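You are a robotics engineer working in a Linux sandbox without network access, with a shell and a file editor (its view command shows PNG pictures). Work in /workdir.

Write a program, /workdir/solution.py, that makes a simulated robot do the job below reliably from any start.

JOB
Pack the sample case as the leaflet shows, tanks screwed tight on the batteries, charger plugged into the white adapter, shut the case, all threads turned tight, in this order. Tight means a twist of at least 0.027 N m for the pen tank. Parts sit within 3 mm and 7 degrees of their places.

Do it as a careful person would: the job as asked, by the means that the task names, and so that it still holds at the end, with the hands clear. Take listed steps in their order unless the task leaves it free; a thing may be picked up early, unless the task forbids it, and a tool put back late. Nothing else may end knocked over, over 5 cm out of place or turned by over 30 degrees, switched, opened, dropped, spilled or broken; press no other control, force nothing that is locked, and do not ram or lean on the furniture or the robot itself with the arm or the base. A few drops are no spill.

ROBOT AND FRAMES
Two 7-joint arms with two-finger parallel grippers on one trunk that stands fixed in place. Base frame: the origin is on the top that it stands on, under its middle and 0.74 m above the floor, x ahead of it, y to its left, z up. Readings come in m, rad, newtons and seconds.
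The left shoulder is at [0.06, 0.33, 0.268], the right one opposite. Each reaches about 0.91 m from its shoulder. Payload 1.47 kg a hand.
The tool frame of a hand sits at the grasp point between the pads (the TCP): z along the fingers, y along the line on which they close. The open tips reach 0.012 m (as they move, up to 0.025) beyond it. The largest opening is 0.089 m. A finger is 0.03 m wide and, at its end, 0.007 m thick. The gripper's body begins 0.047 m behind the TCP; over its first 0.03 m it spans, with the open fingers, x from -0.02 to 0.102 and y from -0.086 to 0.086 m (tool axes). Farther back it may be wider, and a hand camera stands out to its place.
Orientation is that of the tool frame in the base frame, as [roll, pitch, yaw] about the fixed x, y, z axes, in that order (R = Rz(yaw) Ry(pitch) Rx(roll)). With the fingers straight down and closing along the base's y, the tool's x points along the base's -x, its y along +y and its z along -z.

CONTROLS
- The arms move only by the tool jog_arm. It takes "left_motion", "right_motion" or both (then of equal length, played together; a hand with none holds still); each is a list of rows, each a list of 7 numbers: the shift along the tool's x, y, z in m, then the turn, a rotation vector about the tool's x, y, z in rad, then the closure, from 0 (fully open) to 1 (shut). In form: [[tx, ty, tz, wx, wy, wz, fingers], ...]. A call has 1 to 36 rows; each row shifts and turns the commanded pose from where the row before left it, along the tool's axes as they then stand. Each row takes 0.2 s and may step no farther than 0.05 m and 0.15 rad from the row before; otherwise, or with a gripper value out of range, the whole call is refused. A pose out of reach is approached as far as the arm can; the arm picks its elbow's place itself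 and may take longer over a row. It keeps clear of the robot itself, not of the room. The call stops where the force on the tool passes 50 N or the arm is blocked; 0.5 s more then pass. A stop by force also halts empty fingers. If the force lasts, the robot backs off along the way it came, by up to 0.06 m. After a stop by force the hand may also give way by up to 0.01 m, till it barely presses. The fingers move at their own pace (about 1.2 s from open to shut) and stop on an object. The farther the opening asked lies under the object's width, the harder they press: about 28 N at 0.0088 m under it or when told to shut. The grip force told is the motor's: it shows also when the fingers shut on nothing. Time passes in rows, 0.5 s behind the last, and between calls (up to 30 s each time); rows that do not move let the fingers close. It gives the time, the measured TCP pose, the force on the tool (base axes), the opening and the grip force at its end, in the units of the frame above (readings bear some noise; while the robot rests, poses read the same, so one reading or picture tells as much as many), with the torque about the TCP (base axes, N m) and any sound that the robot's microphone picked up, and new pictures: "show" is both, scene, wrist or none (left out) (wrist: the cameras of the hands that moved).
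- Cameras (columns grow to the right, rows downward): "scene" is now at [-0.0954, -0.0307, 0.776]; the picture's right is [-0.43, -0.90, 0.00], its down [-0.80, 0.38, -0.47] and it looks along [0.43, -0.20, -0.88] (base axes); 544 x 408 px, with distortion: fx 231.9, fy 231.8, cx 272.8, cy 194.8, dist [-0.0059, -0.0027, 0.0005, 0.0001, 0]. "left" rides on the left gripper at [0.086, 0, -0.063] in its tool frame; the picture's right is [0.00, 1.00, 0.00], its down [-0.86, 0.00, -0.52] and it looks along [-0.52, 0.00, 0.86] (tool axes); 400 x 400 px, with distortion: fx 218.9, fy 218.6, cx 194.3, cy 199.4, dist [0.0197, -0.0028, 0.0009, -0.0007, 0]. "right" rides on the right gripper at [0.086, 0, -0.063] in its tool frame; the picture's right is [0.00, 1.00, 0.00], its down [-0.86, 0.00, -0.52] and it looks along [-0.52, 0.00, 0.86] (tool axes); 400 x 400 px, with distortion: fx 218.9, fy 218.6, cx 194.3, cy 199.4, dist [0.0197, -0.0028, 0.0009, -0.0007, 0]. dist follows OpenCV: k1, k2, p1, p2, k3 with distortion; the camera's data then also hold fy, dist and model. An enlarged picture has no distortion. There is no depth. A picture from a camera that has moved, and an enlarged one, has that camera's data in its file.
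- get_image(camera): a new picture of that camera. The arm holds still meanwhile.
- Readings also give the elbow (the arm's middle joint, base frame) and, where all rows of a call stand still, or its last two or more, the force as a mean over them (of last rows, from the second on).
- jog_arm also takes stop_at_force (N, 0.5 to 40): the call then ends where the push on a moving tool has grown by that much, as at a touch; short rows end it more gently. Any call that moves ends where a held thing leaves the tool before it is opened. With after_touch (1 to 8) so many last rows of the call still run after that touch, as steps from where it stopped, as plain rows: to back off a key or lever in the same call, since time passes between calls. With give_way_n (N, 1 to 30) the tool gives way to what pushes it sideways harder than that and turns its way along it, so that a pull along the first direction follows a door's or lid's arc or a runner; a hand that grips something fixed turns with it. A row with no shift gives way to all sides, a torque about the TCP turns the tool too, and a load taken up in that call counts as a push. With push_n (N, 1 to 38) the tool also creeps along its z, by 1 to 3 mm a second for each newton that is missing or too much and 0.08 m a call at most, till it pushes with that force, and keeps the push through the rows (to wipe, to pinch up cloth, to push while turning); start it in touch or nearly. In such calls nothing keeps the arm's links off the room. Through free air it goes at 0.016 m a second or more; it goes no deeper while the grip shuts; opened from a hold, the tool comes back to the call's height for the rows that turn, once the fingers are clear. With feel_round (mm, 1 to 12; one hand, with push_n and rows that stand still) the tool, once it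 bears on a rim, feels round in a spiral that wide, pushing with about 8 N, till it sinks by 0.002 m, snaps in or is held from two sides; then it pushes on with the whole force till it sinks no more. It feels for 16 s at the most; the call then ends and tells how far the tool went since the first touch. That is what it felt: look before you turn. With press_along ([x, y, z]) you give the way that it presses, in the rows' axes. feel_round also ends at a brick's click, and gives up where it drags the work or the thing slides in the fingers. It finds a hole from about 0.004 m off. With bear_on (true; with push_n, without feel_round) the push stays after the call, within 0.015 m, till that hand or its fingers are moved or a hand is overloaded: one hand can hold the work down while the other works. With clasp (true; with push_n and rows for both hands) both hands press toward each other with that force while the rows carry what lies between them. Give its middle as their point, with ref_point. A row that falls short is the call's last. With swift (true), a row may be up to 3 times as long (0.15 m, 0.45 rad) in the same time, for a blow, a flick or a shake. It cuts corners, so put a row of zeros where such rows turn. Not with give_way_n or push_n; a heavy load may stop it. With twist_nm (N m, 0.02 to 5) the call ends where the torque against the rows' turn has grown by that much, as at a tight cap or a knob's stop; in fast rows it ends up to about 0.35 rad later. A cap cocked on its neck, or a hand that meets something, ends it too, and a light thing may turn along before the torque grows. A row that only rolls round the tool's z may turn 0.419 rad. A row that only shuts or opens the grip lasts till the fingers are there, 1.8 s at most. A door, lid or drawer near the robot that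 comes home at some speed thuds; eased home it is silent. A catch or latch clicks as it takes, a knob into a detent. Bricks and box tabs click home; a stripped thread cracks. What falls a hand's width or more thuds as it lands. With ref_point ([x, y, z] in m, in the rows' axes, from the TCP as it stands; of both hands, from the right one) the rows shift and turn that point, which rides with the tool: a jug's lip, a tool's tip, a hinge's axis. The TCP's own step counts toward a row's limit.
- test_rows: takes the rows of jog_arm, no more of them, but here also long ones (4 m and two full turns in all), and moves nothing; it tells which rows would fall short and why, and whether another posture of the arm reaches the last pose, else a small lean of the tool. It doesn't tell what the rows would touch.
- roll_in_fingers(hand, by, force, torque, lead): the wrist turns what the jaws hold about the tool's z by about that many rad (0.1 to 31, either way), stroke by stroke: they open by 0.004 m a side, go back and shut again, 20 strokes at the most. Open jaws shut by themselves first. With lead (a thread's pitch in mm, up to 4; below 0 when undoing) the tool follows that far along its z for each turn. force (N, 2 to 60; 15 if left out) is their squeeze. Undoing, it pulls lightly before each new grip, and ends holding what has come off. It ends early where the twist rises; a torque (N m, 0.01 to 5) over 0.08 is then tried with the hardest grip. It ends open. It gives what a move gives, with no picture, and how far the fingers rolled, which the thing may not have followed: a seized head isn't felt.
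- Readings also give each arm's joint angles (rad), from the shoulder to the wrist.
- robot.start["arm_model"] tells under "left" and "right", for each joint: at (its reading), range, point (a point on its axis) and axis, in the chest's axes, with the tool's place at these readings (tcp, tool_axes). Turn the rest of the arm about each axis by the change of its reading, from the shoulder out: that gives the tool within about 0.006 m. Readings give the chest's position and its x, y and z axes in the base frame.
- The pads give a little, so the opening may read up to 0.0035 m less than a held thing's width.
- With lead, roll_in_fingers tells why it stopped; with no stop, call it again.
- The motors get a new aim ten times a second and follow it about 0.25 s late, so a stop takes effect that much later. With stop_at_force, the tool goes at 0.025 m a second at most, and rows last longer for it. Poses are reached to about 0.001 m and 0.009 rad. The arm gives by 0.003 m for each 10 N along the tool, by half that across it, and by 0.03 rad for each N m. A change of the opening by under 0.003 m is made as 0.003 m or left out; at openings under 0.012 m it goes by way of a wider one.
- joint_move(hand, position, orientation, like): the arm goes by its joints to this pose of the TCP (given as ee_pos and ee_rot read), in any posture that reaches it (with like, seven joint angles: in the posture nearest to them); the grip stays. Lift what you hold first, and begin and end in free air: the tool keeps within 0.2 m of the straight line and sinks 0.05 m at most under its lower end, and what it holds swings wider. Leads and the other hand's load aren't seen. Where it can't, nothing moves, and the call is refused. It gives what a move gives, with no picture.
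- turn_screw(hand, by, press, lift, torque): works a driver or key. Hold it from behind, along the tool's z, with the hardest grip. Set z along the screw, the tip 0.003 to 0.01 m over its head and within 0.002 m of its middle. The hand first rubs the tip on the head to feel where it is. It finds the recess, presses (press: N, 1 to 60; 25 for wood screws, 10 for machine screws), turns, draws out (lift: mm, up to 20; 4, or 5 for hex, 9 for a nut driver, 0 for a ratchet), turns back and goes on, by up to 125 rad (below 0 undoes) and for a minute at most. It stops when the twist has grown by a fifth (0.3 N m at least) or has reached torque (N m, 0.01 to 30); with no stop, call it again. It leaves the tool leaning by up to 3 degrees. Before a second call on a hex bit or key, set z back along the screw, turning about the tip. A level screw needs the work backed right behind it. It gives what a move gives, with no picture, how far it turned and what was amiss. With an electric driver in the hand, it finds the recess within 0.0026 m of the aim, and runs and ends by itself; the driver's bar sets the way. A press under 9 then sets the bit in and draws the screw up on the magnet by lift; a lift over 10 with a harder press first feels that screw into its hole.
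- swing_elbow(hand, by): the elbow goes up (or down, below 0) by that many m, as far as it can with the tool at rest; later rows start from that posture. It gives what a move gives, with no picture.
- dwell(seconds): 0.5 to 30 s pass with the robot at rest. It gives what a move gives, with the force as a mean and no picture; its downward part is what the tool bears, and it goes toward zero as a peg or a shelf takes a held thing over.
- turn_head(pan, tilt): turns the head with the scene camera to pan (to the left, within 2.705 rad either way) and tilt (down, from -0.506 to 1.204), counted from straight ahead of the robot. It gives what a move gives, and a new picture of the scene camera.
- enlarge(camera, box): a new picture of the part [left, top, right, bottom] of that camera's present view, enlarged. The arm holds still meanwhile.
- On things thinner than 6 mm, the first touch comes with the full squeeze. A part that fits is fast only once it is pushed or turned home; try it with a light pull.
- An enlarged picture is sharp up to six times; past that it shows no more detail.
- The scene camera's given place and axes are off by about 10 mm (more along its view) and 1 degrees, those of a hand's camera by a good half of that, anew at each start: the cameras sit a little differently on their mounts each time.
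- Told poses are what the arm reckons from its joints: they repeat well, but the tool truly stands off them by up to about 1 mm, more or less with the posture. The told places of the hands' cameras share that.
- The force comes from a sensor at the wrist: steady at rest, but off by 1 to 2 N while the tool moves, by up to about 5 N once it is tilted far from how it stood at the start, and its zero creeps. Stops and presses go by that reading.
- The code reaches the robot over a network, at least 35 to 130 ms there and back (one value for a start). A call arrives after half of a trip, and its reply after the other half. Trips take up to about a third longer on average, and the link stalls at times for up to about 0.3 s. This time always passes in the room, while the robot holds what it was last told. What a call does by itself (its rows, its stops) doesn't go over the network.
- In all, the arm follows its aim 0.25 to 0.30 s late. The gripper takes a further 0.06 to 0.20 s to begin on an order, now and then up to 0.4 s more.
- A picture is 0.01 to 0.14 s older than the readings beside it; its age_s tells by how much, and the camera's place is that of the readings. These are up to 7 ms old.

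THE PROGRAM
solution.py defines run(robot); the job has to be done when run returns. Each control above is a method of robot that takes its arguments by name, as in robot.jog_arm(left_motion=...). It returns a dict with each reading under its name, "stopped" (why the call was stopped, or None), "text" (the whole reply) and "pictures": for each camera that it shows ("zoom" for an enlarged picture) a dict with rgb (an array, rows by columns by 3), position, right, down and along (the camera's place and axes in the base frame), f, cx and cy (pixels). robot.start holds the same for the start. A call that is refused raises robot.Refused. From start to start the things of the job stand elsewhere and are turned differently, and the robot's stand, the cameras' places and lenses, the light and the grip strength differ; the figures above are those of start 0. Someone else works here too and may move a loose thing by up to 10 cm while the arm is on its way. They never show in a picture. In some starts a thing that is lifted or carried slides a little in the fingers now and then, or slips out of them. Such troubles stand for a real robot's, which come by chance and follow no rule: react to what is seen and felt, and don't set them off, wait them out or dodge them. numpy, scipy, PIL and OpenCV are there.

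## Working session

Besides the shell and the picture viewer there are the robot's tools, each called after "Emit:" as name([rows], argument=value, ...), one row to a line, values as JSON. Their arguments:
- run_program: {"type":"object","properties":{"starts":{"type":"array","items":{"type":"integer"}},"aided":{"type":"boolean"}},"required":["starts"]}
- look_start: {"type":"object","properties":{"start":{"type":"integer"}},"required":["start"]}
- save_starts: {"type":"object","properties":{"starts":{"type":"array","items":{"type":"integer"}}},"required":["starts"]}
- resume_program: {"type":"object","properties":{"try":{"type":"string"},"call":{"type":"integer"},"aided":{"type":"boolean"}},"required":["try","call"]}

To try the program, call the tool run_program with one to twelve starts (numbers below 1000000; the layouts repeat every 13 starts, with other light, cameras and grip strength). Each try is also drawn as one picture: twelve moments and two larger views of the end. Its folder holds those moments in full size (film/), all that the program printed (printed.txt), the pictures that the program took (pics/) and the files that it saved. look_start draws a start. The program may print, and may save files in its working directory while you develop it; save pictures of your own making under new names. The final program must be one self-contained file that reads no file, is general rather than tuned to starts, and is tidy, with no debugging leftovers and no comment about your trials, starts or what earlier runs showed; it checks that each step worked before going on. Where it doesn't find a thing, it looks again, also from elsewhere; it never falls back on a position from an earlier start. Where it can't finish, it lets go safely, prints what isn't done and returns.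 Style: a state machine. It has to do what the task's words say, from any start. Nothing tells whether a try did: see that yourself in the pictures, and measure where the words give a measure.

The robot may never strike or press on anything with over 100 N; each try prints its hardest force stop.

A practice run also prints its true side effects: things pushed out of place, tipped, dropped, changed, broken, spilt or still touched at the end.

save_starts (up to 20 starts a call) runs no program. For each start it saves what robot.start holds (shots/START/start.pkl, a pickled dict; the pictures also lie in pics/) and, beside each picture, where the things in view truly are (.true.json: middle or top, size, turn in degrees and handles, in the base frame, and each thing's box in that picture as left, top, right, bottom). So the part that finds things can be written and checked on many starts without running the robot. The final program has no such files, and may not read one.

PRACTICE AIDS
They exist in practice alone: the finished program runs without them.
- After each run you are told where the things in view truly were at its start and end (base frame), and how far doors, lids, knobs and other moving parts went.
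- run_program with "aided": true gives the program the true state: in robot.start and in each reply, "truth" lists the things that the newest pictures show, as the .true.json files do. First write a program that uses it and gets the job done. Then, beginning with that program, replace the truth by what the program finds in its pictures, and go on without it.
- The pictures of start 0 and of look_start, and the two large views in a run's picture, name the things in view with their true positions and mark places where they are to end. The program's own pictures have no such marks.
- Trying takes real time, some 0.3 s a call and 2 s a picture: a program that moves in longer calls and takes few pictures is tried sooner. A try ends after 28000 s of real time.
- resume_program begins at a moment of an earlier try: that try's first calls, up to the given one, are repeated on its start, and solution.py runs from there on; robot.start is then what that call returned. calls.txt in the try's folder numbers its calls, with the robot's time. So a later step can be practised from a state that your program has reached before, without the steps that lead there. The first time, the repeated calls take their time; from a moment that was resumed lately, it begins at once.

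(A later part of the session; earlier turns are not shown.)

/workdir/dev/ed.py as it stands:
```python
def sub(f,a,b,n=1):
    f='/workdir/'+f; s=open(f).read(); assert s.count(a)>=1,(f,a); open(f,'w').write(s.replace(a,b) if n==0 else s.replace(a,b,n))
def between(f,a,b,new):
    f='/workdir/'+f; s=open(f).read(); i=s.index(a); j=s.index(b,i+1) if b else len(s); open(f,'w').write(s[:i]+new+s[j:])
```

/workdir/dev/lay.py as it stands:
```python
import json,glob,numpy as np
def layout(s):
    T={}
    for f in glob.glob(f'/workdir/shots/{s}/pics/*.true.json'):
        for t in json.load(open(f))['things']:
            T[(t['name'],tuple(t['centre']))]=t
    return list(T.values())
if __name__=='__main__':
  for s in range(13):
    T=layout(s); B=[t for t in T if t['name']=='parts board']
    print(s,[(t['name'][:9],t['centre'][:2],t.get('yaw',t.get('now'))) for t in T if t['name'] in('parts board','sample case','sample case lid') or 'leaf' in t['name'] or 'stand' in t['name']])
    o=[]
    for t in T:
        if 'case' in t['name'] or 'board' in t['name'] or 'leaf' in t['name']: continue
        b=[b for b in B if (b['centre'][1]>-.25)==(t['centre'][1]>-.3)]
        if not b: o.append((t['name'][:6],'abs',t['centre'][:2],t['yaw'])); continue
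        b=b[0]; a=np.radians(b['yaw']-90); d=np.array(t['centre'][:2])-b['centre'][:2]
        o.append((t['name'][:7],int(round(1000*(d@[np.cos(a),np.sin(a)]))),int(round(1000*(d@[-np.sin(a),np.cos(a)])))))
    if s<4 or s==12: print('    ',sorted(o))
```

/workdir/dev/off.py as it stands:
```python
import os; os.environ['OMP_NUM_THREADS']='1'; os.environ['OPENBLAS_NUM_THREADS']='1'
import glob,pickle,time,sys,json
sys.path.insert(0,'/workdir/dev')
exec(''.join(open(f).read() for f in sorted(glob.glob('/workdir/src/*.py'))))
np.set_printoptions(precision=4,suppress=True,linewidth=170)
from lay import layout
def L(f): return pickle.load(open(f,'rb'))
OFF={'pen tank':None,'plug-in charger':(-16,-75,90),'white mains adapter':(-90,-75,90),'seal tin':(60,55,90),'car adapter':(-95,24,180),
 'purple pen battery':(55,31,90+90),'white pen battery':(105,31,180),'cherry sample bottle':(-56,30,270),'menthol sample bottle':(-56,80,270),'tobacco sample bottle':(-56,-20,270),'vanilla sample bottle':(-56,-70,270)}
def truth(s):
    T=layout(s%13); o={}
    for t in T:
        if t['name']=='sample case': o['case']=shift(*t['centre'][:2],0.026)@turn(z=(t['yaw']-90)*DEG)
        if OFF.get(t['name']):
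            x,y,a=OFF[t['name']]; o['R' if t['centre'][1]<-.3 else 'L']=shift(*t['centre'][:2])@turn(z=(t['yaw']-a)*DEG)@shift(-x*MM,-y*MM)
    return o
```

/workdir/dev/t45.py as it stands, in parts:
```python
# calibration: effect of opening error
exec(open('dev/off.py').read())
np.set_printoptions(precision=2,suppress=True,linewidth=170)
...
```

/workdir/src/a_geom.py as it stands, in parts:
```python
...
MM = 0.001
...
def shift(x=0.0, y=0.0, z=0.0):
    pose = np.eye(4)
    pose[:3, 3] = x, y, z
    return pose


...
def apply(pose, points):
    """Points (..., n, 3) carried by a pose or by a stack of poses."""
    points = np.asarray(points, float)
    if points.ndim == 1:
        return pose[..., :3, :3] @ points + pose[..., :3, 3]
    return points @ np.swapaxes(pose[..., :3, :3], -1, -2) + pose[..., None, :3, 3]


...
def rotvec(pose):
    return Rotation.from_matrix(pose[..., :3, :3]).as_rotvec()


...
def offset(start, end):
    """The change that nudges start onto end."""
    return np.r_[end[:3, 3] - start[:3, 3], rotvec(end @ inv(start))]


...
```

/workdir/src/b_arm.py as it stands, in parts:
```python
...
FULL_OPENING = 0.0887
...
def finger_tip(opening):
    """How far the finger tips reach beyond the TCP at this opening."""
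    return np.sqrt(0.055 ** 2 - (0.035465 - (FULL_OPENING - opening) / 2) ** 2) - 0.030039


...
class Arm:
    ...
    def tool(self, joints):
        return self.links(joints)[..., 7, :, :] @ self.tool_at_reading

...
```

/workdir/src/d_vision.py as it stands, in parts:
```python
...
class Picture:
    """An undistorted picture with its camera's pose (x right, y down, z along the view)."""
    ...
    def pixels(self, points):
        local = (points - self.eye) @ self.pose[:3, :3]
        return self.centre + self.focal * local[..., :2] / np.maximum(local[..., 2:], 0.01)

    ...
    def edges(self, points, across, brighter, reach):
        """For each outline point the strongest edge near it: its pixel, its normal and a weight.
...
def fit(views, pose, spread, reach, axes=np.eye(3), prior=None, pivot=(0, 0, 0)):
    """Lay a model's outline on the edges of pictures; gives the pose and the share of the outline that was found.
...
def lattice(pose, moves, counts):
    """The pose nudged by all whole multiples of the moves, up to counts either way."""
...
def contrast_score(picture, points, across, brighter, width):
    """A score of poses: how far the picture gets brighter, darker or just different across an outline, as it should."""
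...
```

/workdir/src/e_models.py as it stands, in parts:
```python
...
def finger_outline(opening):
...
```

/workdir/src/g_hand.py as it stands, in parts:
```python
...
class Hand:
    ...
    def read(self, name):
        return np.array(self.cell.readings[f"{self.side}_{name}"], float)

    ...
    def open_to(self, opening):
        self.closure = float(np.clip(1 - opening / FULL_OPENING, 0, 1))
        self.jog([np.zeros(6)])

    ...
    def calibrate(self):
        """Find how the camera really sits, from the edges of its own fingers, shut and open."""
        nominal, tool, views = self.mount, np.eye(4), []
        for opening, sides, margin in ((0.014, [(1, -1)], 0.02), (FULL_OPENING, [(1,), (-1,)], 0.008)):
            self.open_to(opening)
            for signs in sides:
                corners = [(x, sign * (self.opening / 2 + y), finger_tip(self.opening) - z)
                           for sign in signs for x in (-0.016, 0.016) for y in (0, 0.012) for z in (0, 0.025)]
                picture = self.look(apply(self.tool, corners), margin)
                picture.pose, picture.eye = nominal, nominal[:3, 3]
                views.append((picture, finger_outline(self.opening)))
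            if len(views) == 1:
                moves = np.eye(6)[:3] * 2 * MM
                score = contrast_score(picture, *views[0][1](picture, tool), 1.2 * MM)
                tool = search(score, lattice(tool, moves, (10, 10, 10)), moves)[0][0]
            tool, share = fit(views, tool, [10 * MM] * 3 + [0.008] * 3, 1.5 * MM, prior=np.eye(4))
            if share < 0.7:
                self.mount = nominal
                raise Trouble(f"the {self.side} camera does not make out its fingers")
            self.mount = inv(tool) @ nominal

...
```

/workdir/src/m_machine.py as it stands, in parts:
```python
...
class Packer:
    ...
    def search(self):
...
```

Emit:
run_program(starts=[69,70,61,71,72,73,74,75])

```text
start 69: the program ran to its end; ended at 23 s after 24 calls; force stops 0; side effects: none; picture: runs/039_start69/film.png
truly, at the start (base frame, m): sample case middle [0.253, -0.228, 0.013], turned 96.0 degrees; white pen battery middle [0.307, -0.537, 0.02], turned 164.0 degrees; purple pen battery middle [0.259, -0.523, 0.02], turned 164.0 degrees; vanilla sample bottle middle [0.124, -0.59, 0.02], turned -106.0 degrees; white mains adapter middle [0.126, 0.004, 0.02], turned 84.0 degrees; car adapter middle [0.131, 0.103, 0.02], turned 174.0 degrees; seal tin middle [0.289, 0.119, 0.014], turned 84.0 degrees; pen tank middle [0.322, 0.003, 0.02], turned 174.0 degrees; pen tank middle [0.273, 0.008, 0.02], turned 174.0 degrees; plug-in charger middle [0.2, -0.003, 0.02], turned 84.0 degrees; parts board middle [0.223, 0.07, 0.009], turned 84.0 degrees; sample case lid middle [0.136, -0.239, 0.113], turned to 97.1 degrees (shut 0.0, open 100.0)
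truly, at the end (base frame, m): sample case middle [0.253, -0.228, 0.013], turned 96.0 degrees; white pen battery middle [0.307, -0.537, 0.02], turned 164.0 degrees; purple pen battery middle [0.259, -0.523, 0.02], turned 164.0 degrees; menthol sample bottle middle [0.166, -0.445, 0.02], turned -106.0 degrees; vanilla sample bottle middle [0.124, -0.59, 0.02], turned -106.0 degrees; cherry sample bottle middle [0.152, -0.493, 0.02], turned -106.0 degrees; white mains adapter middle [0.126, 0.004, 0.02], turned 84.0 degrees; car adapter middle [0.131, 0.103, 0.02], turned 174.0 degrees; seal tin middle [0.289, 0.119, 0.014], turned 84.0 degrees; pen tank middle [0.322, 0.003, 0.02], turned 174.0 degrees; pen tank middle [0.273, 0.008, 0.02], turned 174.0 degrees; plug-in charger middle [0.2, -0.003, 0.02], turned 84.0 degrees; parts board middle [0.223, 0.07, 0.009], turned 84.0 degrees; parts board middle [0.197, -0.538, 0.009], turned 74.0 degrees
truly, parts that move: sample case lid turns from 0 (shut) to 100 (open) degrees: 97.1 at the start, 97.1 to 97.1 on the way, 97.1 at the end

start 70: the program ran to its end; ended at 20 s after 22 calls; force stops 0; side effects: none; picture: runs/039_start70/film.png
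truly, at the start (base frame, m): sample case middle [0.268, -0.283, 0.013], turned 94.0 degrees; white pen battery middle [0.319, -0.595, 0.02], turned 162.0 degrees; purple pen battery middle [0.272, -0.58, 0.02], turned 162.0 degrees; tobacco sample bottle middle [0.151, -0.594, 0.02], turned -108.0 degrees; menthol sample bottle middle [0.182, -0.499, 0.02], turned -108.0 degrees; vanilla sample bottle middle [0.135, -0.641, 0.02], turned -108.0 degrees; cherry sample bottle middle [0.166, -0.546, 0.02], turned -108.0 degrees; white mains adapter middle [0.144, -0.022, 0.02], turned 81.0 degrees; car adapter middle [0.154, 0.077, 0.02], turned 171.0 degrees; spare coil middle [0.217, 0.043, 0.02], turned 81.0 degrees; spare coil middle [0.223, 0.083, 0.02], turned 81.0 degrees; spare coil middle [0.229, 0.122, 0.02], turned 81.0 degrees; seal tin middle [0.312, 0.084, 0.014], turned 81.0 degrees; pen tank middle [0.34, -0.033, 0.02], turned 171.0 degrees; pen tank middle [0.29, -0.025, 0.02], turned 171.0 degrees; plug-in charger middle [0.218, -0.033, 0.02], turned 81.0 degrees
truly, at the end (base frame, m): sample case middle [0.268, -0.283, 0.013], turned 94.0 degrees; white pen battery middle [0.319, -0.595, 0.02], turned 162.0 degrees; purple pen battery middle [0.272, -0.58, 0.02], turned 162.0 degrees; tobacco sample bottle middle [0.151, -0.594, 0.02], turned -108.0 degrees; menthol sample bottle middle [0.182, -0.499, 0.02], turned -108.0 degrees; vanilla sample bottle middle [0.135, -0.641, 0.02], turned -108.0 degrees; cherry sample bottle middle [0.166, -0.546, 0.02], turned -108.0 degrees; white mains adapter middle [0.144, -0.022, 0.02], turned 81.0 degrees; car adapter middle [0.154, 0.077, 0.02], turned 171.0 degrees; spare coil middle [0.217,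 0.043, 0.02], turned 81.0 degrees; spare coil middle [0.223, 0.083, 0.02], turned 81.0 degrees; spare coil middle [0.229, 0.122, 0.02], turned 81.0 degrees; seal tin middle [0.312, 0.084, 0.014], turned 81.0 degrees; pen tank middle [0.34, -0.033, 0.02], turned 171.0 degrees; pen tank middle [0.29, -0.025, 0.02], turned 171.0 degrees; plug-in charger middle [0.218, -0.033, 0.02], turned 81.0 degrees

start 61: the program ran to its end; ended at 23 s after 22 calls; force stops 0; side effects: none; picture: runs/039_start61/film.png
truly, at the start (base frame, m): sample case middle [0.301, -0.258, 0.013], turned 77.0 degrees; white pen battery middle [0.329, -0.518, 0.02], turned -156.0 degrees; purple pen battery middle [0.283, -0.538, 0.02], turned -156.0 degrees; tobacco sample bottle middle [0.203, -0.631, 0.02], turned -66.0 degrees; menthol sample bottle middle [0.162, -0.54, 0.02], turned -66.0 degrees; vanilla sample bottle middle [0.224, -0.676, 0.02], turned -66.0 degrees; cherry sample bottle middle [0.182, -0.585, 0.02], turned -66.0 degrees; white mains adapter middle [0.136, 0.028, 0.02], turned 82.0 degrees; car adapter middle [0.144, 0.127, 0.02], turned 172.0 degrees; spare coil middle [0.213, 0.133, 0.02], turned 82.0 degrees; spare coil middle [0.218, 0.173, 0.02], turned 82.0 degrees; seal tin middle [0.302, 0.137, 0.014], turned 82.0 degrees; pen tank middle [0.332, 0.02, 0.02], turned 172.0 degrees; pen tank middle [0.282, 0.027, 0.02], turned 172.0 degrees; plug-in charger middle [0.21, 0.018, 0.02], turned 82.0 degrees; sample case leaflet middle [-0.047, -0.612, 0.133], turned 86.0 degrees
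truly, at the end (base frame, m): sample case middle [0.301, -0.258, 0.013], turned 77.0 degrees; white pen battery middle [0.329, -0.518, 0.02], turned -156.0 degrees; purple pen battery middle [0.283, -0.538, 0.02], turned -156.0 degrees; tobacco sample bottle middle [0.203, -0.631, 0.02], turned -66.0 degrees; menthol sample bottle middle [0.162, -0.54, 0.02], turned -66.0 degrees; vanilla sample bottle middle [0.224, -0.676, 0.02], turned -66.0 degrees; cherry sample bottle middle [0.182, -0.585, 0.02], turned -66.0 degrees; white mains adapter middle [0.136, 0.028, 0.02], turned 82.0 degrees; car adapter middle [0.144, 0.127, 0.02], turned 172.0 degrees; spare coil middle [0.213, 0.133, 0.02], turned 82.0 degrees; spare coil middle [0.218, 0.173, 0.02], turned 82.0 degrees; seal tin middle [0.302, 0.137, 0.014], turned 82.0 degrees; pen tank middle [0.332, 0.02, 0.02], turned 172.0 degrees; pen tank middle [0.282, 0.027, 0.02], turned 172.0 degrees; plug-in charger middle [0.21, 0.018, 0.02], turned 82.0 degrees; parts board middle [0.246, -0.589, 0.009], turned 114.0 degrees

start 71: the program ran to its end; ended at 22 s after 22 calls; force stops 0; side effects: none; picture: runs/039_start71/film.png
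truly, at the start (base frame, m): sample case middle [0.28, -0.251, 0.013], turned 115.0 degrees; white pen battery middle [0.301, -0.567, 0.02], turned 166.0 degrees; purple pen battery middle [0.253, -0.555, 0.02], turned 166.0 degrees; tobacco sample bottle middle [0.132, -0.577, 0.02], turned -104.0 degrees; menthol sample bottle middle [0.157, -0.48, 0.02], turned -104.0 degrees; vanilla sample bottle middle [0.12, -0.626, 0.02], turned -104.0 degrees; cherry sample bottle middle [0.145, -0.529, 0.02], turned -104.0 degrees; white mains adapter middle [0.162, 0.0, 0.02], turned 88.0 degrees; car adapter middle [0.161, 0.099, 0.02], turned 178.0 degrees; spare coil middle [0.227, 0.072, 0.02], turned 88.0 degrees; spare coil middle [0.228, 0.112, 0.02], turned 88.0 degrees; spare coil middle [0.23, 0.152, 0.02], turned 88.0 degrees; seal tin middle [0.317, 0.124, 0.014], turned 88.0 degrees; pen tank middle [0.358, 0.011, 0.02], turned 178.0 degrees; pen tank middle [0.308, 0.012, 0.02], turned 178.0 degrees; plug-in charger middle [0.236, -0.003, 0.02], turned 88.0 degrees
truly, at the end (base frame, m): sample case middle [0.28, -0.251, 0.013], turned 115.0 degrees; white pen battery middle [0.301, -0.567, 0.02], turned 166.0 degrees; purple pen battery middle [0.253, -0.555, 0.02], turned 166.0 degrees; tobacco sample bottle middle [0.132, -0.577, 0.02], turned -104.0 degrees; menthol sample bottle middle [0.157, -0.48, 0.02], turned -104.0 degrees; vanilla sample bottle middle [0.12, -0.626, 0.02], turned -104.0 degrees; white mains adapter middle [0.162, 0.0, 0.02], turned 88.0 degrees; car adapter middle [0.161, 0.099, 0.02], turned 178.0 degrees; spare coil middle [0.227, 0.072, 0.02], turned 88.0 degrees; spare coil middle [0.228, 0.112, 0.02], turned 88.0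 degrees; spare coil middle [0.23, 0.152, 0.02], turned 88.0 degrees; seal tin middle [0.317, 0.124, 0.014], turned 88.0 degrees; pen tank middle [0.358, 0.011, 0.02], turned 178.0 degrees; pen tank middle [0.308, 0.012, 0.02], turned 178.0 degrees; plug-in charger middle [0.236, -0.003, 0.02], turned 88.0 degrees; parts board middle [0.255, 0.071, 0.009], turned 88.0 degrees

start 72: the program ran to its end; ended at 22 s after 22 calls; force stops 0; side effects: none; picture: runs/039_start72/film.png
truly, at the start (base frame, m): sample case middle [0.3, -0.206, 0.013], turned 88.0 degrees; white pen battery middle [0.353, -0.453, 0.02], turned -175.0 degrees; purple pen battery middle [0.303, -0.458, 0.02], turned -175.0 degrees; tobacco sample bottle middle [0.198, -0.519, 0.02], turned -85.0 degrees; menthol sample bottle middle [0.188, -0.42, 0.02], turned -85.0 degrees; vanilla sample bottle middle [0.203, -0.569, 0.02], turned -85.0 degrees; cherry sample bottle middle [0.193, -0.469, 0.02], turned -85.0 degrees; white mains adapter middle [0.154, 0.009, 0.02], turned 96.0 degrees; car adapter middle [0.139, 0.107, 0.02], turned -174.0 degrees; spare coil middle [0.204, 0.13, 0.02], turned 96.0 degrees; spare coil middle [0.199, 0.169, 0.02], turned 96.0 degrees; seal tin middle [0.289, 0.154, 0.014], turned 96.0 degrees; pen tank middle [0.346, 0.048, 0.02], turned -174.0 degrees; pen tank middle [0.296, 0.042, 0.02], turned -174.0 degrees; plug-in charger middle [0.228, 0.016, 0.02], turned 96.0 degrees; sample case leaflet middle [-0.051, -0.613, 0.133], turned 87.0 degrees
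truly, at the end (base frame, m): sample case middle [0.3, -0.206, 0.013], turned 88.0 degrees; purple pen battery middle [0.303, -0.458, 0.02], turned -175.0 degrees; tobacco sample bottle middle [0.198, -0.519, 0.02], turned -85.0 degrees; menthol sample bottle middle [0.188, -0.42, 0.02], turned -85.0 degrees; vanilla sample bottle middle [0.203, -0.569, 0.02], turned -85.0 degrees; cherry sample bottle middle [0.193, -0.469, 0.02], turned -85.0 degrees; white mains adapter middle [0.154, 0.009, 0.02], turned 96.0 degrees; car adapter middle [0.139, 0.107, 0.02], turned -174.0 degrees; seal tin middle [0.289, 0.154, 0.014], turned 96.0 degrees; pen tank middle [0.346, 0.048, 0.02], turned -174.0 degrees; pen tank middle [0.296, 0.042, 0.02], turned -174.0 degrees; plug-in charger middle [0.228, 0.016, 0.02], turned 96.0 degrees; parts board middle [0.236, 0.093, 0.009], turned 96.0 degrees; parts board middle [0.252, -0.494, 0.009], turned 95.0 degrees; sample case leaflet middle [-0.051, -0.613, 0.133], turned 87.0 degrees

start 73: the program ran to its end; ended at 22 s after 22 calls; force stops 0; side effects: none; picture: runs/039_start73/film.png
truly, at the start (base frame, m): sample case middle [0.262, -0.259, 0.013], turned 99.0 degrees; white pen battery middle [0.402, -0.574, 0.02], turned 171.0 degrees; purple pen battery middle [0.352, -0.566, 0.02], turned 171.0 degrees; tobacco sample bottle middle [0.235, -0.6, 0.02], turned -99.0 degrees; menthol sample bottle middle [0.25, -0.501, 0.02], turned -99.0 degrees; vanilla sample bottle middle [0.227, -0.649, 0.02], turned -99.0 degrees; cherry sample bottle middle [0.242, -0.55, 0.02], turned -99.0 degrees; white mains adapter middle [0.224, -0.063, 0.02], turned 93.0 degrees; car adapter middle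 [0.213, 0.035, 0.02], turned -177.0 degrees; spare coil middle [0.276, 0.095, 0.02], turned 93.0 degrees; seal tin middle [0.366, 0.076, 0.014], turned 93.0 degrees; pen tank middle [0.417, -0.033, 0.02], turned -177.0 degrees; pen tank middle [0.367, -0.036, 0.02], turned -177.0 degrees; plug-in charger middle [0.298, -0.059, 0.02], turned 93.0 degrees; sample case leaflet middle [-0.087, -0.625, 0.133], turned 91.0 degrees; parts board middle [0.309, 0.017, 0.009], turned 93.0 degrees
truly, at the end (base frame, m): sample case middle [0.262, -0.259, 0.013], turned 99.0 degrees; white pen battery middle [0.402, -0.574, 0.02], turned 171.0 degrees; purple pen battery middle [0.352, -0.566, 0.02], turned 171.0 degrees; tobacco sample bottle middle [0.235, -0.6, 0.02], turned -99.0 degrees; menthol sample bottle middle [0.25, -0.501, 0.02], turned -99.0 degrees; vanilla sample bottle middle [0.227, -0.649, 0.02], turned -99.0 degrees; cherry sample bottle middle [0.242, -0.55, 0.02], turned -99.0 degrees; white mains adapter middle [0.224, -0.063, 0.02], turned 93.0 degrees; car adapter middle [0.213, 0.035, 0.02], turned -177.0 degrees; seal tin middle [0.366, 0.076, 0.014], turned 93.0 degrees; pen tank middle [0.417, -0.033, 0.02], turned -177.0 degrees; pen tank middle [0.367, -0.036, 0.02], turned -177.0 degrees; plug-in charger middle [0.298, -0.059, 0.02], turned 93.0 degrees; parts board middle [0.293, -0.588, 0.009], turned 81.0 degrees; parts board middle [0.309, 0.017, 0.009], turned 93.0 degrees

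start 74: the program ran to its end; ended at 22 s after 22 calls; force stops 0; side effects: none; picture: runs/039_start74/film.png
truly, at the start (base frame, m): sample case middle [0.301, -0.258, 0.013], turned 77.0 degrees; white pen battery middle [0.329, -0.518, 0.02], turned -156.0 degrees; purple pen battery middle [0.283, -0.538, 0.02], turned -156.0 degrees; tobacco sample bottle middle [0.203, -0.631, 0.02], turned -66.0 degrees; menthol sample bottle middle [0.162, -0.54, 0.02], turned -66.0 degrees; vanilla sample bottle middle [0.224, -0.676, 0.02], turned -66.0 degrees; cherry sample bottle middle [0.182, -0.585, 0.02], turned -66.0 degrees; white mains adapter middle [0.136, 0.028, 0.02], turned 82.0 degrees; car adapter middle [0.144, 0.127, 0.02], turned 172.0 degrees; spare coil middle [0.213, 0.133, 0.02], turned 82.0 degrees; spare coil middle [0.218, 0.173, 0.02], turned 82.0 degrees; seal tin middle [0.302, 0.137, 0.014], turned 82.0 degrees; pen tank middle [0.332, 0.02, 0.02], turned 172.0 degrees; pen tank middle [0.282, 0.027, 0.02], turned 172.0 degrees; plug-in charger middle [0.21, 0.018, 0.02], turned 82.0 degrees; sample case leaflet middle [-0.047, -0.612, 0.133], turned 86.0 degrees
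truly, at the end (base frame, m): sample case middle [0.301, -0.258, 0.013], turned 77.0 degrees; white pen battery middle [0.329, -0.518, 0.02], turned -156.0 degrees; purple pen battery middle [0.283, -0.538, 0.02], turned -156.0 degrees; tobacco sample bottle middle [0.203, -0.631, 0.02], turned -66.0 degrees; menthol sample bottle middle [0.162, -0.54, 0.02], turned -66.0 degrees; vanilla sample bottle middle [0.224, -0.676, 0.02], turned -66.0 degrees; cherry sample bottle middle [0.182, -0.585, 0.02], turned -66.0 degrees; white mains adapter middle [0.136, 0.028, 0.02], turned 82.0 degrees; car adapter middle [0.144, 0.127, 0.02], turned 172.0 degrees; spare coil middle [0.213, 0.133, 0.02], turned 82.0 degrees; spare coil middle [0.218, 0.173, 0.02], turned 82.0 degrees; seal tin middle [0.302, 0.137, 0.014], turned 82.0 degrees; pen tank middle [0.332, 0.02, 0.02], turned 172.0 degrees; pen tank middle [0.282, 0.027, 0.02], turned 172.0 degrees; plug-in charger middle [0.21, 0.018, 0.02], turned 82.0 degrees; parts board middle [0.246, -0.589, 0.009], turned 114.0 degrees

start 75: the program ran to its end; ended at 21 s after 22 calls; force stops 0; side effects: none; picture: runs/039_start75/film.png
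truly, at the start (base frame, m): sample case middle [0.296, -0.229, 0.013], turned 74.0 degrees; white pen battery middle [0.325, -0.518, 0.02], turned -157.0 degrees; purple pen battery middle [0.279, -0.537, 0.02], turned -157.0 degrees; tobacco sample bottle middle [0.196, -0.627, 0.02], turned -67.0 degrees; menthol sample bottle middle [0.158, -0.535, 0.02], turned -67.0 degrees; vanilla sample bottle middle [0.216, -0.673, 0.02], turned -67.0 degrees; cherry sample bottle middle [0.177, -0.581, 0.02], turned -67.0 degrees; white mains adapter middle [0.166, 0.027, 0.02], turned 68.0 degrees; car adapter middle [0.199, 0.12, 0.02], turned 158.0 degrees; spare coil middle [0.252, 0.073, 0.02], turned 68.0 degrees; spare coil middle [0.267, 0.11, 0.02], turned 68.0 degrees; spare coil middle [0.282, 0.147, 0.02], turned 68.0 degrees; seal tin middle [0.354, 0.09, 0.014], turned 68.0 degrees; pen tank middle [0.353, -0.03, 0.02], turned 158.0 degrees; pen tank middle [0.307, -0.011, 0.02], turned 158.0 degrees; plug-in charger middle [0.234, -0.001, 0.02], turned 68.0 degrees
truly, at the end (base frame, m): sample case middle [0.296, -0.229, 0.013], turned 74.0 degrees; white pen battery middle [0.325, -0.518, 0.02], turned -157.0 degrees; purple pen battery middle [0.279, -0.537, 0.02], turned -157.0 degrees; tobacco sample bottle middle [0.196, -0.627, 0.02], turned -67.0 degrees; menthol sample bottle middle [0.158, -0.535, 0.02], turned -67.0 degrees; vanilla sample bottle middle [0.216, -0.673, 0.02], turned -67.0 degrees; cherry sample bottle middle [0.177, -0.581, 0.02], turned -67.0 degrees; white mains adapter middle [0.166, 0.027, 0.02], turned 68.0 degrees; car adapter middle [0.199, 0.12, 0.02], turned 158.0 degrees; spare coil middle [0.252, 0.073,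 0.02], turned 68.0 degrees; spare coil middle [0.267, 0.11, 0.02], turned 68.0 degrees; spare coil middle [0.282, 0.147, 0.02], turned 68.0 degrees; seal tin middle [0.354, 0.09, 0.014], turned 68.0 degrees; pen tank middle [0.353, -0.03, 0.02], turned 158.0 degrees; pen tank middle [0.307, -0.011, 0.02], turned 158.0 degrees; plug-in charger middle [0.234, -0.001, 0.02], turned 68.0 degrees
```

```bash
cd /workdir; cat > dev/t46.py <<'E'
exec(open('dev/off.py').read())
np.set_printoptions(precision=2,suppress=True,linewidth=190)
def resid(views,tool):
    out=[]
    for p,ol in views:
        pts,ac,br=ol(p,tool); px,n,w=p.edges(apply(tool,pts),ac@tool[:3,:3].T,br,3)
        m=((p.pixels(apply(tool,pts))-px)*n).sum(1); out.append(np.mean(np.minimum(np.abs(m[w>0]),1)))
    return np.array(out)
S=[10*MM]*3+[.008]*3
def V(ds,ops): return [(Picture(d['shot'],d['nominal']),finger_outline(o)) for d,o in zip(ds,ops)]
for run in sys.argv[1:]:
  D=L(f'{run}/cal.pkl')
  for ds in (D[:5],D[5:]):
    v=V(ds[2:3],[ds[2]['opening']]); moves = np.eye(6)[:3] * 2 * MM; tool=np.eye(4)
    score = contrast_score(v[0][0], *v[0][1](v[0][0], tool), 1.2 * MM)
    t0=search(score, lattice(tool, moves, (10, 10, 10)), moves)[0][0]
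    t1,s1=fit(v,t0,S,1.5*MM,prior=np.eye(4))
    # reference: all views, each opening fitted
    ops=[d['opening'] for d in ds[:3]]+[.0887]*2; t=t1; use=[0,1,2,3,4] if abs(t1[1,3])<5.5*MM else [1,2,3,4]
    for it in range(3):
        for k in use[:-2]:
            best=[]
            for dl in (-.4,-.2,-.1,0,.1,.2,.4):
                o=list(ops); o[k]+=dl*MM; vv=V([ds[i] for i in use],[o[i] for i in use]); tt,sh=fit(vv,t,S,1.0*MM,prior=np.eye(4)); best.append((resid(vv,tt).sum(),o,tt,sh))
            _,ops,t,sh=min(best,key=lambda b:b[0])
        if it==1: break
    print(run[-7:],ds[0]['side'][0],'ref',t[:3,3]/MM,rotvec(t)*1e3,'sh %.2f'%sh,'dop',(np.array(ops)-[d['opening'] for d in ds])[:4]/MM,resid(V(ds,ops),t),'s1 %.2f'%s1)
    for name,idx,op in (('14 read',[0,3,4],None),('24 read/c',[1,3,4],1),('31 read/c',[2,3,4],1),('24+31/c',[1,2,3,4],1)):
        dd=[ds[i] for i in idx]; oo=[.0887 if op and d['opening']>.05 else d['opening'] for d in dd]
        tt,sh=fit(V(dd,oo),t1,S,1.5*MM,prior=np.eye(4))
        o=offset(t@shift(0,0,.02),tt@shift(0,0,.02)); print('      %-10s'%name,o[:3]/MM,o[3:]*1e3,'%.2f'%sh)
E
(python3 dev/t46.py runs/039_start{69,70,61,71} > /tmp/a.txt 2>&1 &  python3 dev/t46.py runs/039_start{72,73,74,75} > /tmp/b.txt 2>&1; wait); cat /tmp/a.txt /tmp/b.txt | cut -c1-170
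```

```text
start69 l ref [-8.39 -5.23 10.93] [ 5.79 -7.29 -4.25] sh 0.99 dop [0.5 0.2 0.3 0.4] [0.24 0.16 0.13 0.14 0.12] s1 1.00
      14 read    [ 0.49  0.04 -0.55] [0.59 3.86 1.08] 0.70
      24 read/c  [ 0.13  0.01 -0.01] [0.31 4.3  0.43] 0.98
      31 read/c  [ 0.15  0.02 -0.01] [0.94 4.92 1.23] 0.98
      24+31/c    [ 0.19  0.01 -0.04] [0.3  6.16 0.38] 0.99
start69 r ref [-1.06 -1.16 -6.82] [-1.59 -5.39 -1.45] sh 0.99 dop [0.3 0.1 0.1 0.4] [0.17 0.13 0.13 0.16 0.3 ] s1 1.00
      14 read    [ 0.3   0.06 -0.45] [2.24 0.18 3.4 ] 0.87
      24 read/c  [0.03 0.01 0.01] [-0.25  1.31 -0.1 ] 0.97
      31 read/c  [0.05 0.01 0.01] [-0.26  1.87 -0.11] 0.97
      24+31/c    [ 0.09  0.   -0.01] [-0.24  2.93 -0.15] 0.98
start70 l ref [ 2.   -7.29 -1.48] [ -4.97  -3.49 -10.77] sh 0.97 dop [ 0.   0.2  0.  -0.1] [0.46 0.11 0.12 0.19 0.24] s1 1.00
      14 read    [ 0.02 -0.01  0.11] [ 0.07  3.5  -0.27] 0.81
      24 read/c  [ 0.11  0.02 -0.01] [0.81 3.59 1.1 ] 0.97
      31 read/c  [ 0.01 -0.   -0.  ] [-0.08  0.15 -0.2 ] 0.95
      24+31/c    [ 0.07  0.   -0.01] [0.1  2.07 0.02] 0.97
start70 r ref [-5.68 -0.04 -4.2 ] [-8.63 -2.65  8.51] sh 0.96 dop [-0.2 -0.2  0.  -0.1] [0.13 0.1  0.16 0.11 0.19] s1 1.00
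      14 read    [-0.2   0.01  0.14] [ 0.2  -3.91  0.31] 0.93
      24 read/c  [-0.13  0.01  0.02] [ 0.04 -4.31  0.28] 0.93
      31 read/c  [-0.02 -0.02  0.01] [-0.99 -0.4  -1.3 ] 0.93
      24+31/c    [-0.08 -0.01  0.02] [-0.44 -2.38 -0.5 ] 0.95
start61 l ref [-0.06 -2.36  9.09] [4.97 5.57 1.86] sh 0.99 dop [ 0.1  0.1  0.  -0.1] [0.15 0.15 0.14 0.16 0.06] s1 0.99
      14 read    [-0.01 -0.    0.11] [-0.27  2.23 -0.25] 1.00
      24 read/c  [ 0.06 -0.   -0.02] [-0.3   1.86 -0.37] 0.99
      31 read/c  [ 0.    0.01 -0.01] [-0.03 -0.04  0.06] 1.00
      24+31/c    [ 0.04 -0.   -0.02] [-0.05  1.1  -0.09] 0.99
start61 r ref [-1.76  6.69 -0.39] [-5.86 -0.51  8.83] sh 0.92 dop [ 0.   0.  -0.1 -0.1] [0.33 0.11 0.07 0.35 0.19] s1 0.99
      14 read    [-0.08  0.01  0.12] [0.01 0.02 0.1 ] 0.78
      24 read/c  [-0.  0. -0.] [ 0.11 -0.15  0.17] 0.89
      31 read/c  [-0.06 -0.    0.02] [-0.1  -2.    0.03] 0.90
      24+31/c    [-0.04  0.    0.02] [ 0.04 -1.35  0.17] 0.93
start71 l ref [ 0.45  3.77 -0.33] [-7.41 -6.86 -2.1 ] sh 0.99 dop [0.1 0.3 0.1 0.4] [0.17 0.16 0.16 0.27 0.13] s1 0.99
      14 read    [ 0.3  -0.01 -0.49] [ 0.04 -0.98  0.21] 0.98
      24 read/c  [ 0.05  0.   -0.  ] [-0.71  1.82 -0.96] 0.95
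      31 read/c  [ 0.05 -0.   -0.  ] [-0.77  1.63 -0.99] 0.98
      24+31/c    [ 0.09 -0.02 -0.02] [-1.37  3.52 -1.81] 0.95
start71 r ref [ 6.44 -2.18 -4.79] [-2.87  7.36  3.68] sh 0.98 dop [-0.2  0.   0.1  0. ] [0.19 0.16 0.15 0.22 0.32] s1 1.00
      14 read    [-0.14  0.02  0.02] [ 0.26 -3.82  0.35] 0.97
      24 read/c  [-0.02 -0.    0.01] [-0.43 -0.63 -0.4 ] 0.96
      31 read/c  [ 0.02  0.01 -0.  ] [-0.07  0.66  0.08] 0.96
      24+31/c    [ 0.03 -0.   -0.01] [-0.37  1.1  -0.42] 0.97
start72 l ref [ 1.64 -2.62 -4.25] [-5.94  6.05  1.27] sh 0.99 dop [-0.2 -0.2  0.2 -0.1] [0.11 0.11 0.09 0.22 0.13] s1 1.00
      14 read    [-0.1   0.04  0.13] [ 1.02 -0.87  1.38] 0.95
      24 read/c  [-0.03  0.04  0.01] [ 1.07 -1.1   1.52] 0.97
      31 read/c  [ 0.11  0.03 -0.01] [0.68 3.64 1.02] 0.98
      24+31/c    [ 0.03  0.04 -0.  ] [1.3  0.87 1.79] 0.98
start72 r ref [-7.87  2.56  7.04] [-6.52 -4.43 -7.41] sh 0.95 dop [-0.1 -0.1 -0.1 -0.1] [0.09 0.08 0.08 0.14 0.07] s1 1.00
      14 read    [-0.15  0.01  0.13] [-0.1  -2.27  0.15] 0.91
      24 read/c  [-0.06  0.    0.01] [-0.3  -2.04 -0.09] 0.91
      31 read/c  [-0.07  0.    0.01] [-0.18 -2.24  0.08] 0.91
      24+31/c    [-0.09  0.    0.03] [-0.16 -2.79  0.02] 0.94
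start73 l ref [ 4.78 -6.56 -4.94] [ 1.91 -7.68 -0.54] sh 0.99 dop [ 0.  -0.2 -0.1 -0.1] [0.59 0.11 0.1  0.11 0.14] s1 1.00
      14 read    [-0.17  0.01  0.14] [ 0.3  -2.58  0.39] 0.99
      24 read/c  [-0.09 -0.    0.02] [-0.4  -3.1  -0.43] 0.99
      31 read/c  [-0.07 -0.01  0.01] [-0.4  -2.21 -0.53] 0.99
      24+31/c    [-0.12 -0.01  0.02] [-0.39 -3.73 -0.54] 0.99
start73 r ref [-1.01  4.73 -4.99] [-3.69  1.35 -1.68] sh 0.96 dop [ 0.1 -0.1 -0.3 -0.1] [0.12 0.11 0.12 0.17 0.16] s1 0.99
      14 read    [-0.04  0.    0.1 ] [-0.4   1.23 -0.5 ] 0.93
      24 read/c  [-0.06  0.    0.  ] [-0.17 -1.85 -0.03] 0.93
      31 read/c  [-0.08  0.03  0.  ] [ 1.07 -2.78  1.78] 0.90
      24+31/c    [-0.12  0.    0.02] [-0.15 -3.81  0.1 ] 0.94
start74 l ref [-6.64 -0.64  1.09] [ 1.98 -6.65  1.02] sh 0.99 dop [0.1 0.3 0.1 0.3] [0.16 0.16 0.17 0.24 0.11] s1 0.98
      14 read    [ 0.3   0.02 -0.38] [0.23 0.71 0.32] 1.00
      24 read/c  [ 0.08  0.04 -0.01] [1.63 2.33 2.24] 0.97
      31 read/c  [ 0.08 -0.01 -0.  ] [-0.52  2.55 -0.78] 0.99
      24+31/c    [ 0.14 -0.01 -0.02] [-0.8   4.36 -1.17] 0.99
start74 r ref [ 4.64  0.04 -6.52] [-4.48 -6.87  2.66] sh 0.98 dop [-0.1  0.   0.1  0. ] [0.12 0.11 0.08 0.08 0.18] s1 0.99
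      14 read    [-0.07  0.    0.01] [-0.21 -2.43 -0.05] 0.98
      24 read/c  [-0.03  0.    0.  ] [-0.15 -0.88 -0.01] 0.97
      31 read/c  [0.04 0.01 0.  ] [0.01 1.23 0.21] 0.98
      24+31/c    [ 0.03  0.   -0.01] [-0.05  1.06  0.02] 0.98
start75 l ref [ 0.75 -4.34  7.43] [6.3  7.85 7.01] sh 0.98 dop [0.2 0.3 0.2 0.4] [0.18 0.18 0.16 0.31 0.12] s1 0.99
      14 read    [ 0.33  0.02 -0.54] [-0.41  1.07  0.17] 0.99
      24 read/c  [ 0.07 -0.04 -0.01] [-2.66  1.95 -3.46] 0.89
      31 read/c  [ 0.08 -0.01 -0.01] [-1.23  2.28 -1.64] 0.97
      24+31/c    [ 0.13 -0.03 -0.03] [-2.24  3.77 -2.98] 0.93
start75 r ref [ 5.15  0.36 -2.02] [4.79 5.17 4.48] sh 0.99 dop [ 0.1 -0.1 -0.2  0. ] [0.1  0.09 0.09 0.24 0.22] s1 0.99
      14 read    [-0.01  0.    0.01] [-0.27 -0.3  -0.1 ] 0.97
      24 read/c  [-0.08 -0.    0.02] [-0.28 -2.55 -0.12] 0.97
      31 read/c  [-0.13 -0.01  0.03] [-0.82 -4.06 -0.74] 0.97
      24+31/c    [-0.12 -0.    0.03] [-0.35 -3.91 -0.22] 0.98
```

```bash
cd /workdir; python3 - <<'E'
exec(open('dev/ed.py').read())
sub('src/g_hand.py','''from the edges of its own fingers, shut and open."""''','''from the edges of its own fingers, half shut and at their open stop."""''')
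sub('src/g_hand.py','''((0.014, [(1, -1)], 0.02), (FULL_OPENING, [(1,), (-1,)], 0.008)):
            self.open_to(opening)
            for signs in sides:
                corners = [(x, sign * (self.opening / 2 + y), finger_tip(self.opening) - z)''','''((0.031, [(1, -1)], 0.016), (FULL_OPENING, [(1,), (-1,)], 0.008)):
            self.open_to(opening)
            opening = self.opening if opening < FULL_OPENING else opening
            for signs in sides:
                corners = [(x, sign * (opening / 2 + y), finger_tip(opening) - z)''')
sub('src/g_hand.py','finger_outline(self.opening)))','finger_outline(opening)))')
E
awk '/DROP white adapter/{f=1} f{print} /GIVE UP/{exit}' runs/038_start65/log.txt | grep -v "true\|still" | cut -c1-170 | head -120
```

```text
DROP white adapter  left [0.17 0.18 0.07] in case [-0.22  0.35  0.04]
  TROUBLE the white adapter slipped out of the left hand [call 359]
RECOVER white adapter [call 359, t 621, real 1014]
SEARCH white adapter [call 359, t 621, real 1014]
    v59 find white adapter [0.72 0.68 0.4  0.38 0.36]
PINPOINT white adapter [call 366, t 628, real 1028]
    v61 pinpoint [0.99 0.99 0.93 0.9 ] 0.99 [169.59 181.22  12.86] [ 1.   -0.   -0.01]
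PICK white adapter [call 374, t 641, real 1056]
    v61 pick white adapter None None inf
    v61 detour right 0.03 [0.19 0.19 0.01] [-1.  0.  0.]
    v62 resting white adapter 0.65 [-0.53 -0.63  0.   -0.01  0.   -0.22]
PUT_DOWN white adapter [call 387, t 676, real 1084]
    v63 held white adapter 0.77 0.76 [ 0.08 -0.06  0.61 -0.08 -0.42  0.07]
PICK white adapter [call 395, t 690, real 1103]
    v63 pick white adapter left 0 2.65
    v64 resting white adapter 0.95 [-0.89  1.63  0.    0.02 -0.07  0.39]
STAND_UP white adapter [call 408, t 711, real 1125]
    v65    slid 0.59 [ 1.6  -0.    1.34 -0.01  3.78  0.02]
    v65 held white adapter 0.59 0.61 [ 3.26  0.04 -0.5  -0.11  3.8  -0.21]
PICK charger [call 416, t 725, real 1143]
    v65 pick charger left 0 3.54
    v66 resting charger 0.74 [-0.1  -0.18  0.    0.21  0.28 -0.13]
PLUG_IN charger [call 425, t 736, real 1156]
    v67 resting white adapter 0.76 [ 0.72  0.14  0.   -0.18 -0.16 -0.14]
    v68 resting white adapter 0.77 [ 0.45 -0.6  -0.    0.19  0.07 -0.12]
    v68 sight charger 0.99 [ 0.29  0.55 -0.47  1.1  -0.32 -0.82]
    v69 held charger 0.8 0.83 [ 0.29 -0.24  1.36 -0.07  0.18 -0.08]
    v69 resting white adapter 0.78 [-1.11  0.85  0.   -0.54 -0.64 -0.03]
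    v69 plug misfit [24.66 -0.34  0.43] [-0.18 -0.41  0.03]
    v69 entered [-10.12  -0.19   0.6 ] [ 0.3 -0.6  1.4]
    v69 entered [-10.22   0.54   0.61] [ 0.4 -0.3  1.1]
    v69 entered [-10.45  -0.45   0.13] [ 0.3 -0.2  1.9]
    v69 entered [-10.42   1.27   0.69] [ 0.5 -0.3  1.3]
    v69 entered [-10.35  -0.6    0.4 ] [ 0.1 -0.6  1.1]
    v69 entered [-10.54  -0.39   1.27] [ 0.3 -0.5  1.6]
    v69 entered [-10.2   -0.17  -0.93] [ 0.2 -0.4  1.7]
  TROUBLE the plug does not find the socket [call 475]
RECOVER charger [call 475, t 792, real 1229]
PLUG_IN charger [call 477, t 794, real 1232]
    v70 resting white adapter 0.74 [ 0.5  -0.22 -0.   -0.27 -0.38  0.35]
    v71 resting white adapter 0.73 [ 1.   -0.7   0.    0.9   0.73 -0.52]
    v71 sight charger 0.97 [ 1.48 -1.18  0.3   0.96  0.06 -0.35]
    v72 held charger 0.85 0.88 [-0.02  0.14 -0.6   0.    0.26 -0.14]
    v72 resting white adapter 0.79 [-1.09  1.04 -0.   -0.57 -0.37  0.05]
    v72 plug misfit [25.69  0.08 -0.86] [ 0.49  0.35 -0.3 ]
    v72 entered [-10.61  -0.15   0.23] [ 0.2 -0.6  1.6]
    v72 entered [-10.51  -0.08   0.64] [ 0.2 -0.6  1.4]
    v72 entered [-10.47  -0.29  -0.37] [ 0.1 -0.2  1.6]
    v72 entered [-10.46  -0.08   0.78] [ 0.  -0.6  1.1]
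    v72 entered [-10.47  -0.31   0.05] [-0.1 -0.6  1.8]
    v72 entered [-10.57  -0.05   1.75] [ 0.2 -0.6  1.5]
    v72 entered [-10.44   0.33  -1.37] [ 0.1 -0.6  1.5]
  TROUBLE the plug does not find the socket [call 532]
RECOVER charger [call 532, t 852, real 1308]
PUT_DOWN charger [call 534, t 854, real 1311]
    v73 held charger 0.78 0.8 [ 0.12  0.11 -1.57 -0.01  1.21  0.22]
PICK charger [call 546, t 876, real 1337]
    v73 pick charger left 0 4.24
    v74 resting charger 0.89 [-0.05  0.35  0.    0.42 -0.11 -0.06]
PLUG_IN charger [call 554, t 884, real 1345]
    v75 resting white adapter 0.78 [ 1.04 -0.08 -0.   -0.14  0.02  0.54]
    v76 resting white adapter 0.77 [ 0.67 -1.95  0.    0.65  0.31 -0.22]
    v76 sight charger 1.0 [ 0.7  -0.87 -0.68 -0.06  0.28 -0.32]
    v77 held charger 0.76 0.82 [ 0.04 -0.02  0.82 -0.    0.07  0.05]
    v77 resting white adapter 0.78 [-0.81  1.99  0.   -0.57 -0.56  0.18]
    v77 plug misfit [24.65 -0.12  0.43] [-0.29  0.36  0.14]
    v77 entered [-10.27   0.12   0.57] [-0.1 -0.3  1.8]
    v77 entered [-10.    -0.11   0.48] [ 0.  -0.4  1.7]
    v77 entered [-10.25   0.3    0.19] [ 0.1 -0.4  1.1]
    v77 entered [-10.1    0.61  -0.08] [ 0.3 -0.4  1.6]
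    v77 entered [-10.07  -0.28   0.3 ] [ 0.2 -0.6  1.8]
    v77 entered [-9.94 -0.22  2.03] [ 0.3 -0.4  1.5]
    v77 entered [-10.13  -0.67  -1.2 ] [-0.1 -0.6  1.8]
  TROUBLE the plug does not find the socket [call 601]
RECOVER charger [call 601, t 937, real 1413]
PLUG_IN charger [call 603, t 939, real 1416]
    v78 resting white adapter 0.75 [ 0.48 -0.41 -0.   -0.12  0.22  0.01]
    v79 resting white adapter 0.77 [ 0.75 -1.09  0.    0.83  0.3  -0.14]
    v79    slid 0.95 [ 1.89  0.25 -1.84  0.6  -0.75 -0.18]
    v79 sight charger 0.95 [ 1.84 -1.6   0.14  0.91  0.22 -0.3 ]
    v79    adopted 2.44 -0.76
    v80 held charger 0.83 0.86 [-0.33  0.01  2.02 -0.03  0.2   0.09]
    v80 resting white adapter 0.78 [-1.37  1.73 -0.   -0.69 -0.43  0.04]
    v80 plug misfit [25.21 -0.41 -1.49] [-0.32  0.1   0.32]
    v80 entered [-10.51  -0.19  -0.11] [ 0.2 -0.4  1.7]
    v80 entered [-10.51  -0.06   0.87] [ 0.2 -0.1  1.8]
    v80 entered [-10.46   0.36  -0.75] [-0.2  0.   1.3]
    v80 entered [-10.23   0.99   0.32] [ 0.3 -0.4  1.5]
    v80 entered [-10.43  -0.65   0.39] [ 0.4 -0.4  1.5]
    v80 entered [-10.35  -0.18   2.96] [ 0.8 -0.2  1.2]
    v80 entered [-10.46   0.48  -0.46] [-0.1 -0.3  1.8]
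  TROUBLE the plug does not find the socket [call 654]
RECOVER charger [call 654, t 998, real 1481]
PUT_DOWN charger [call 656, t 1001, real 1485]
    v81 held charger 0.76 0.79 [ 0.05  0.07 -1.47 -0.04  1.31  0.1 ]
PICK charger [call 668, t 1021, real 1512]
    v81 pick charger left 0 4.32
    v82 resting charger 0.9 [ 0.49 -0.02  0.    0.51  0.13  0.23]
PLUG_IN charger [call 676, t 1030, real 1522]
    v83 resting white adapter 0.77 [ 0.25  0.04  0.   -0.16  0.08  0.09]
    v84 resting white adapter 0.76 [ 0.84 -2.02  0.    0.63  0.51 -0.16]
    v84 sight charger 0.99 [ 1.28 -1.16 -0.61  0.13  0.17 -0.55]
    v85 held charger 0.75 0.81 [ 0.   -0.11  0.56 -0.02  0.14 -0.06]
    v85 resting white adapter 0.78 [-1.21  2.47  0.   -0.51 -0.52  0.16]
    v85 plug misfit [24.88 -0.27  0.09] [-0.3   0.52  0.2 ]
    v85 entered [-10.09   0.19   0.24] [ 0.2 -0.4  1.7]
    v85 entered [-10.18  -0.26   1.1 ] [ 0.2 -0.5  1.7]
    v85 entered [-10.05   0.39  -0.43] [-0.1 -0.3  1.9]
    v85 entered [-10.21   0.74   0.84] [ 0.3 -0.5  1.7]
    v85 entered [-10.12  -0.66   0.38] [ 0.1 -0.7  1.4]
    v85 entered [-10.03  -0.15   1.65] [ 0.2 -0.4  1.7]
    v85 entered [-10.09  -0.07  -1.14] [ 0.5 -0.3  1.6]
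  TROUBLE the plug does not find the socket [call 724]
RECOVER charger [call 724, t 1082, real 1585]
PLUG_IN charger [call 726, t 1084, real 1588]
    v86 resting white adapter 0.79 [ 0.33 -0.25  0.   -0.35 -0.34  0.29]
    v87 resting white adapter 0.78 [ 0.75 -1.8  -0.    0.89  0.85 -0.36]
    v87    slid 0.99 [ 1.93  0.43 -1.39  0.81 -0.78 -0.07]
    v87 sight charger 0.99 [ 1.57 -1.47 -0.16  0.98  0.2  -0.51]
    v87    adopted 2.14 -0.78
```

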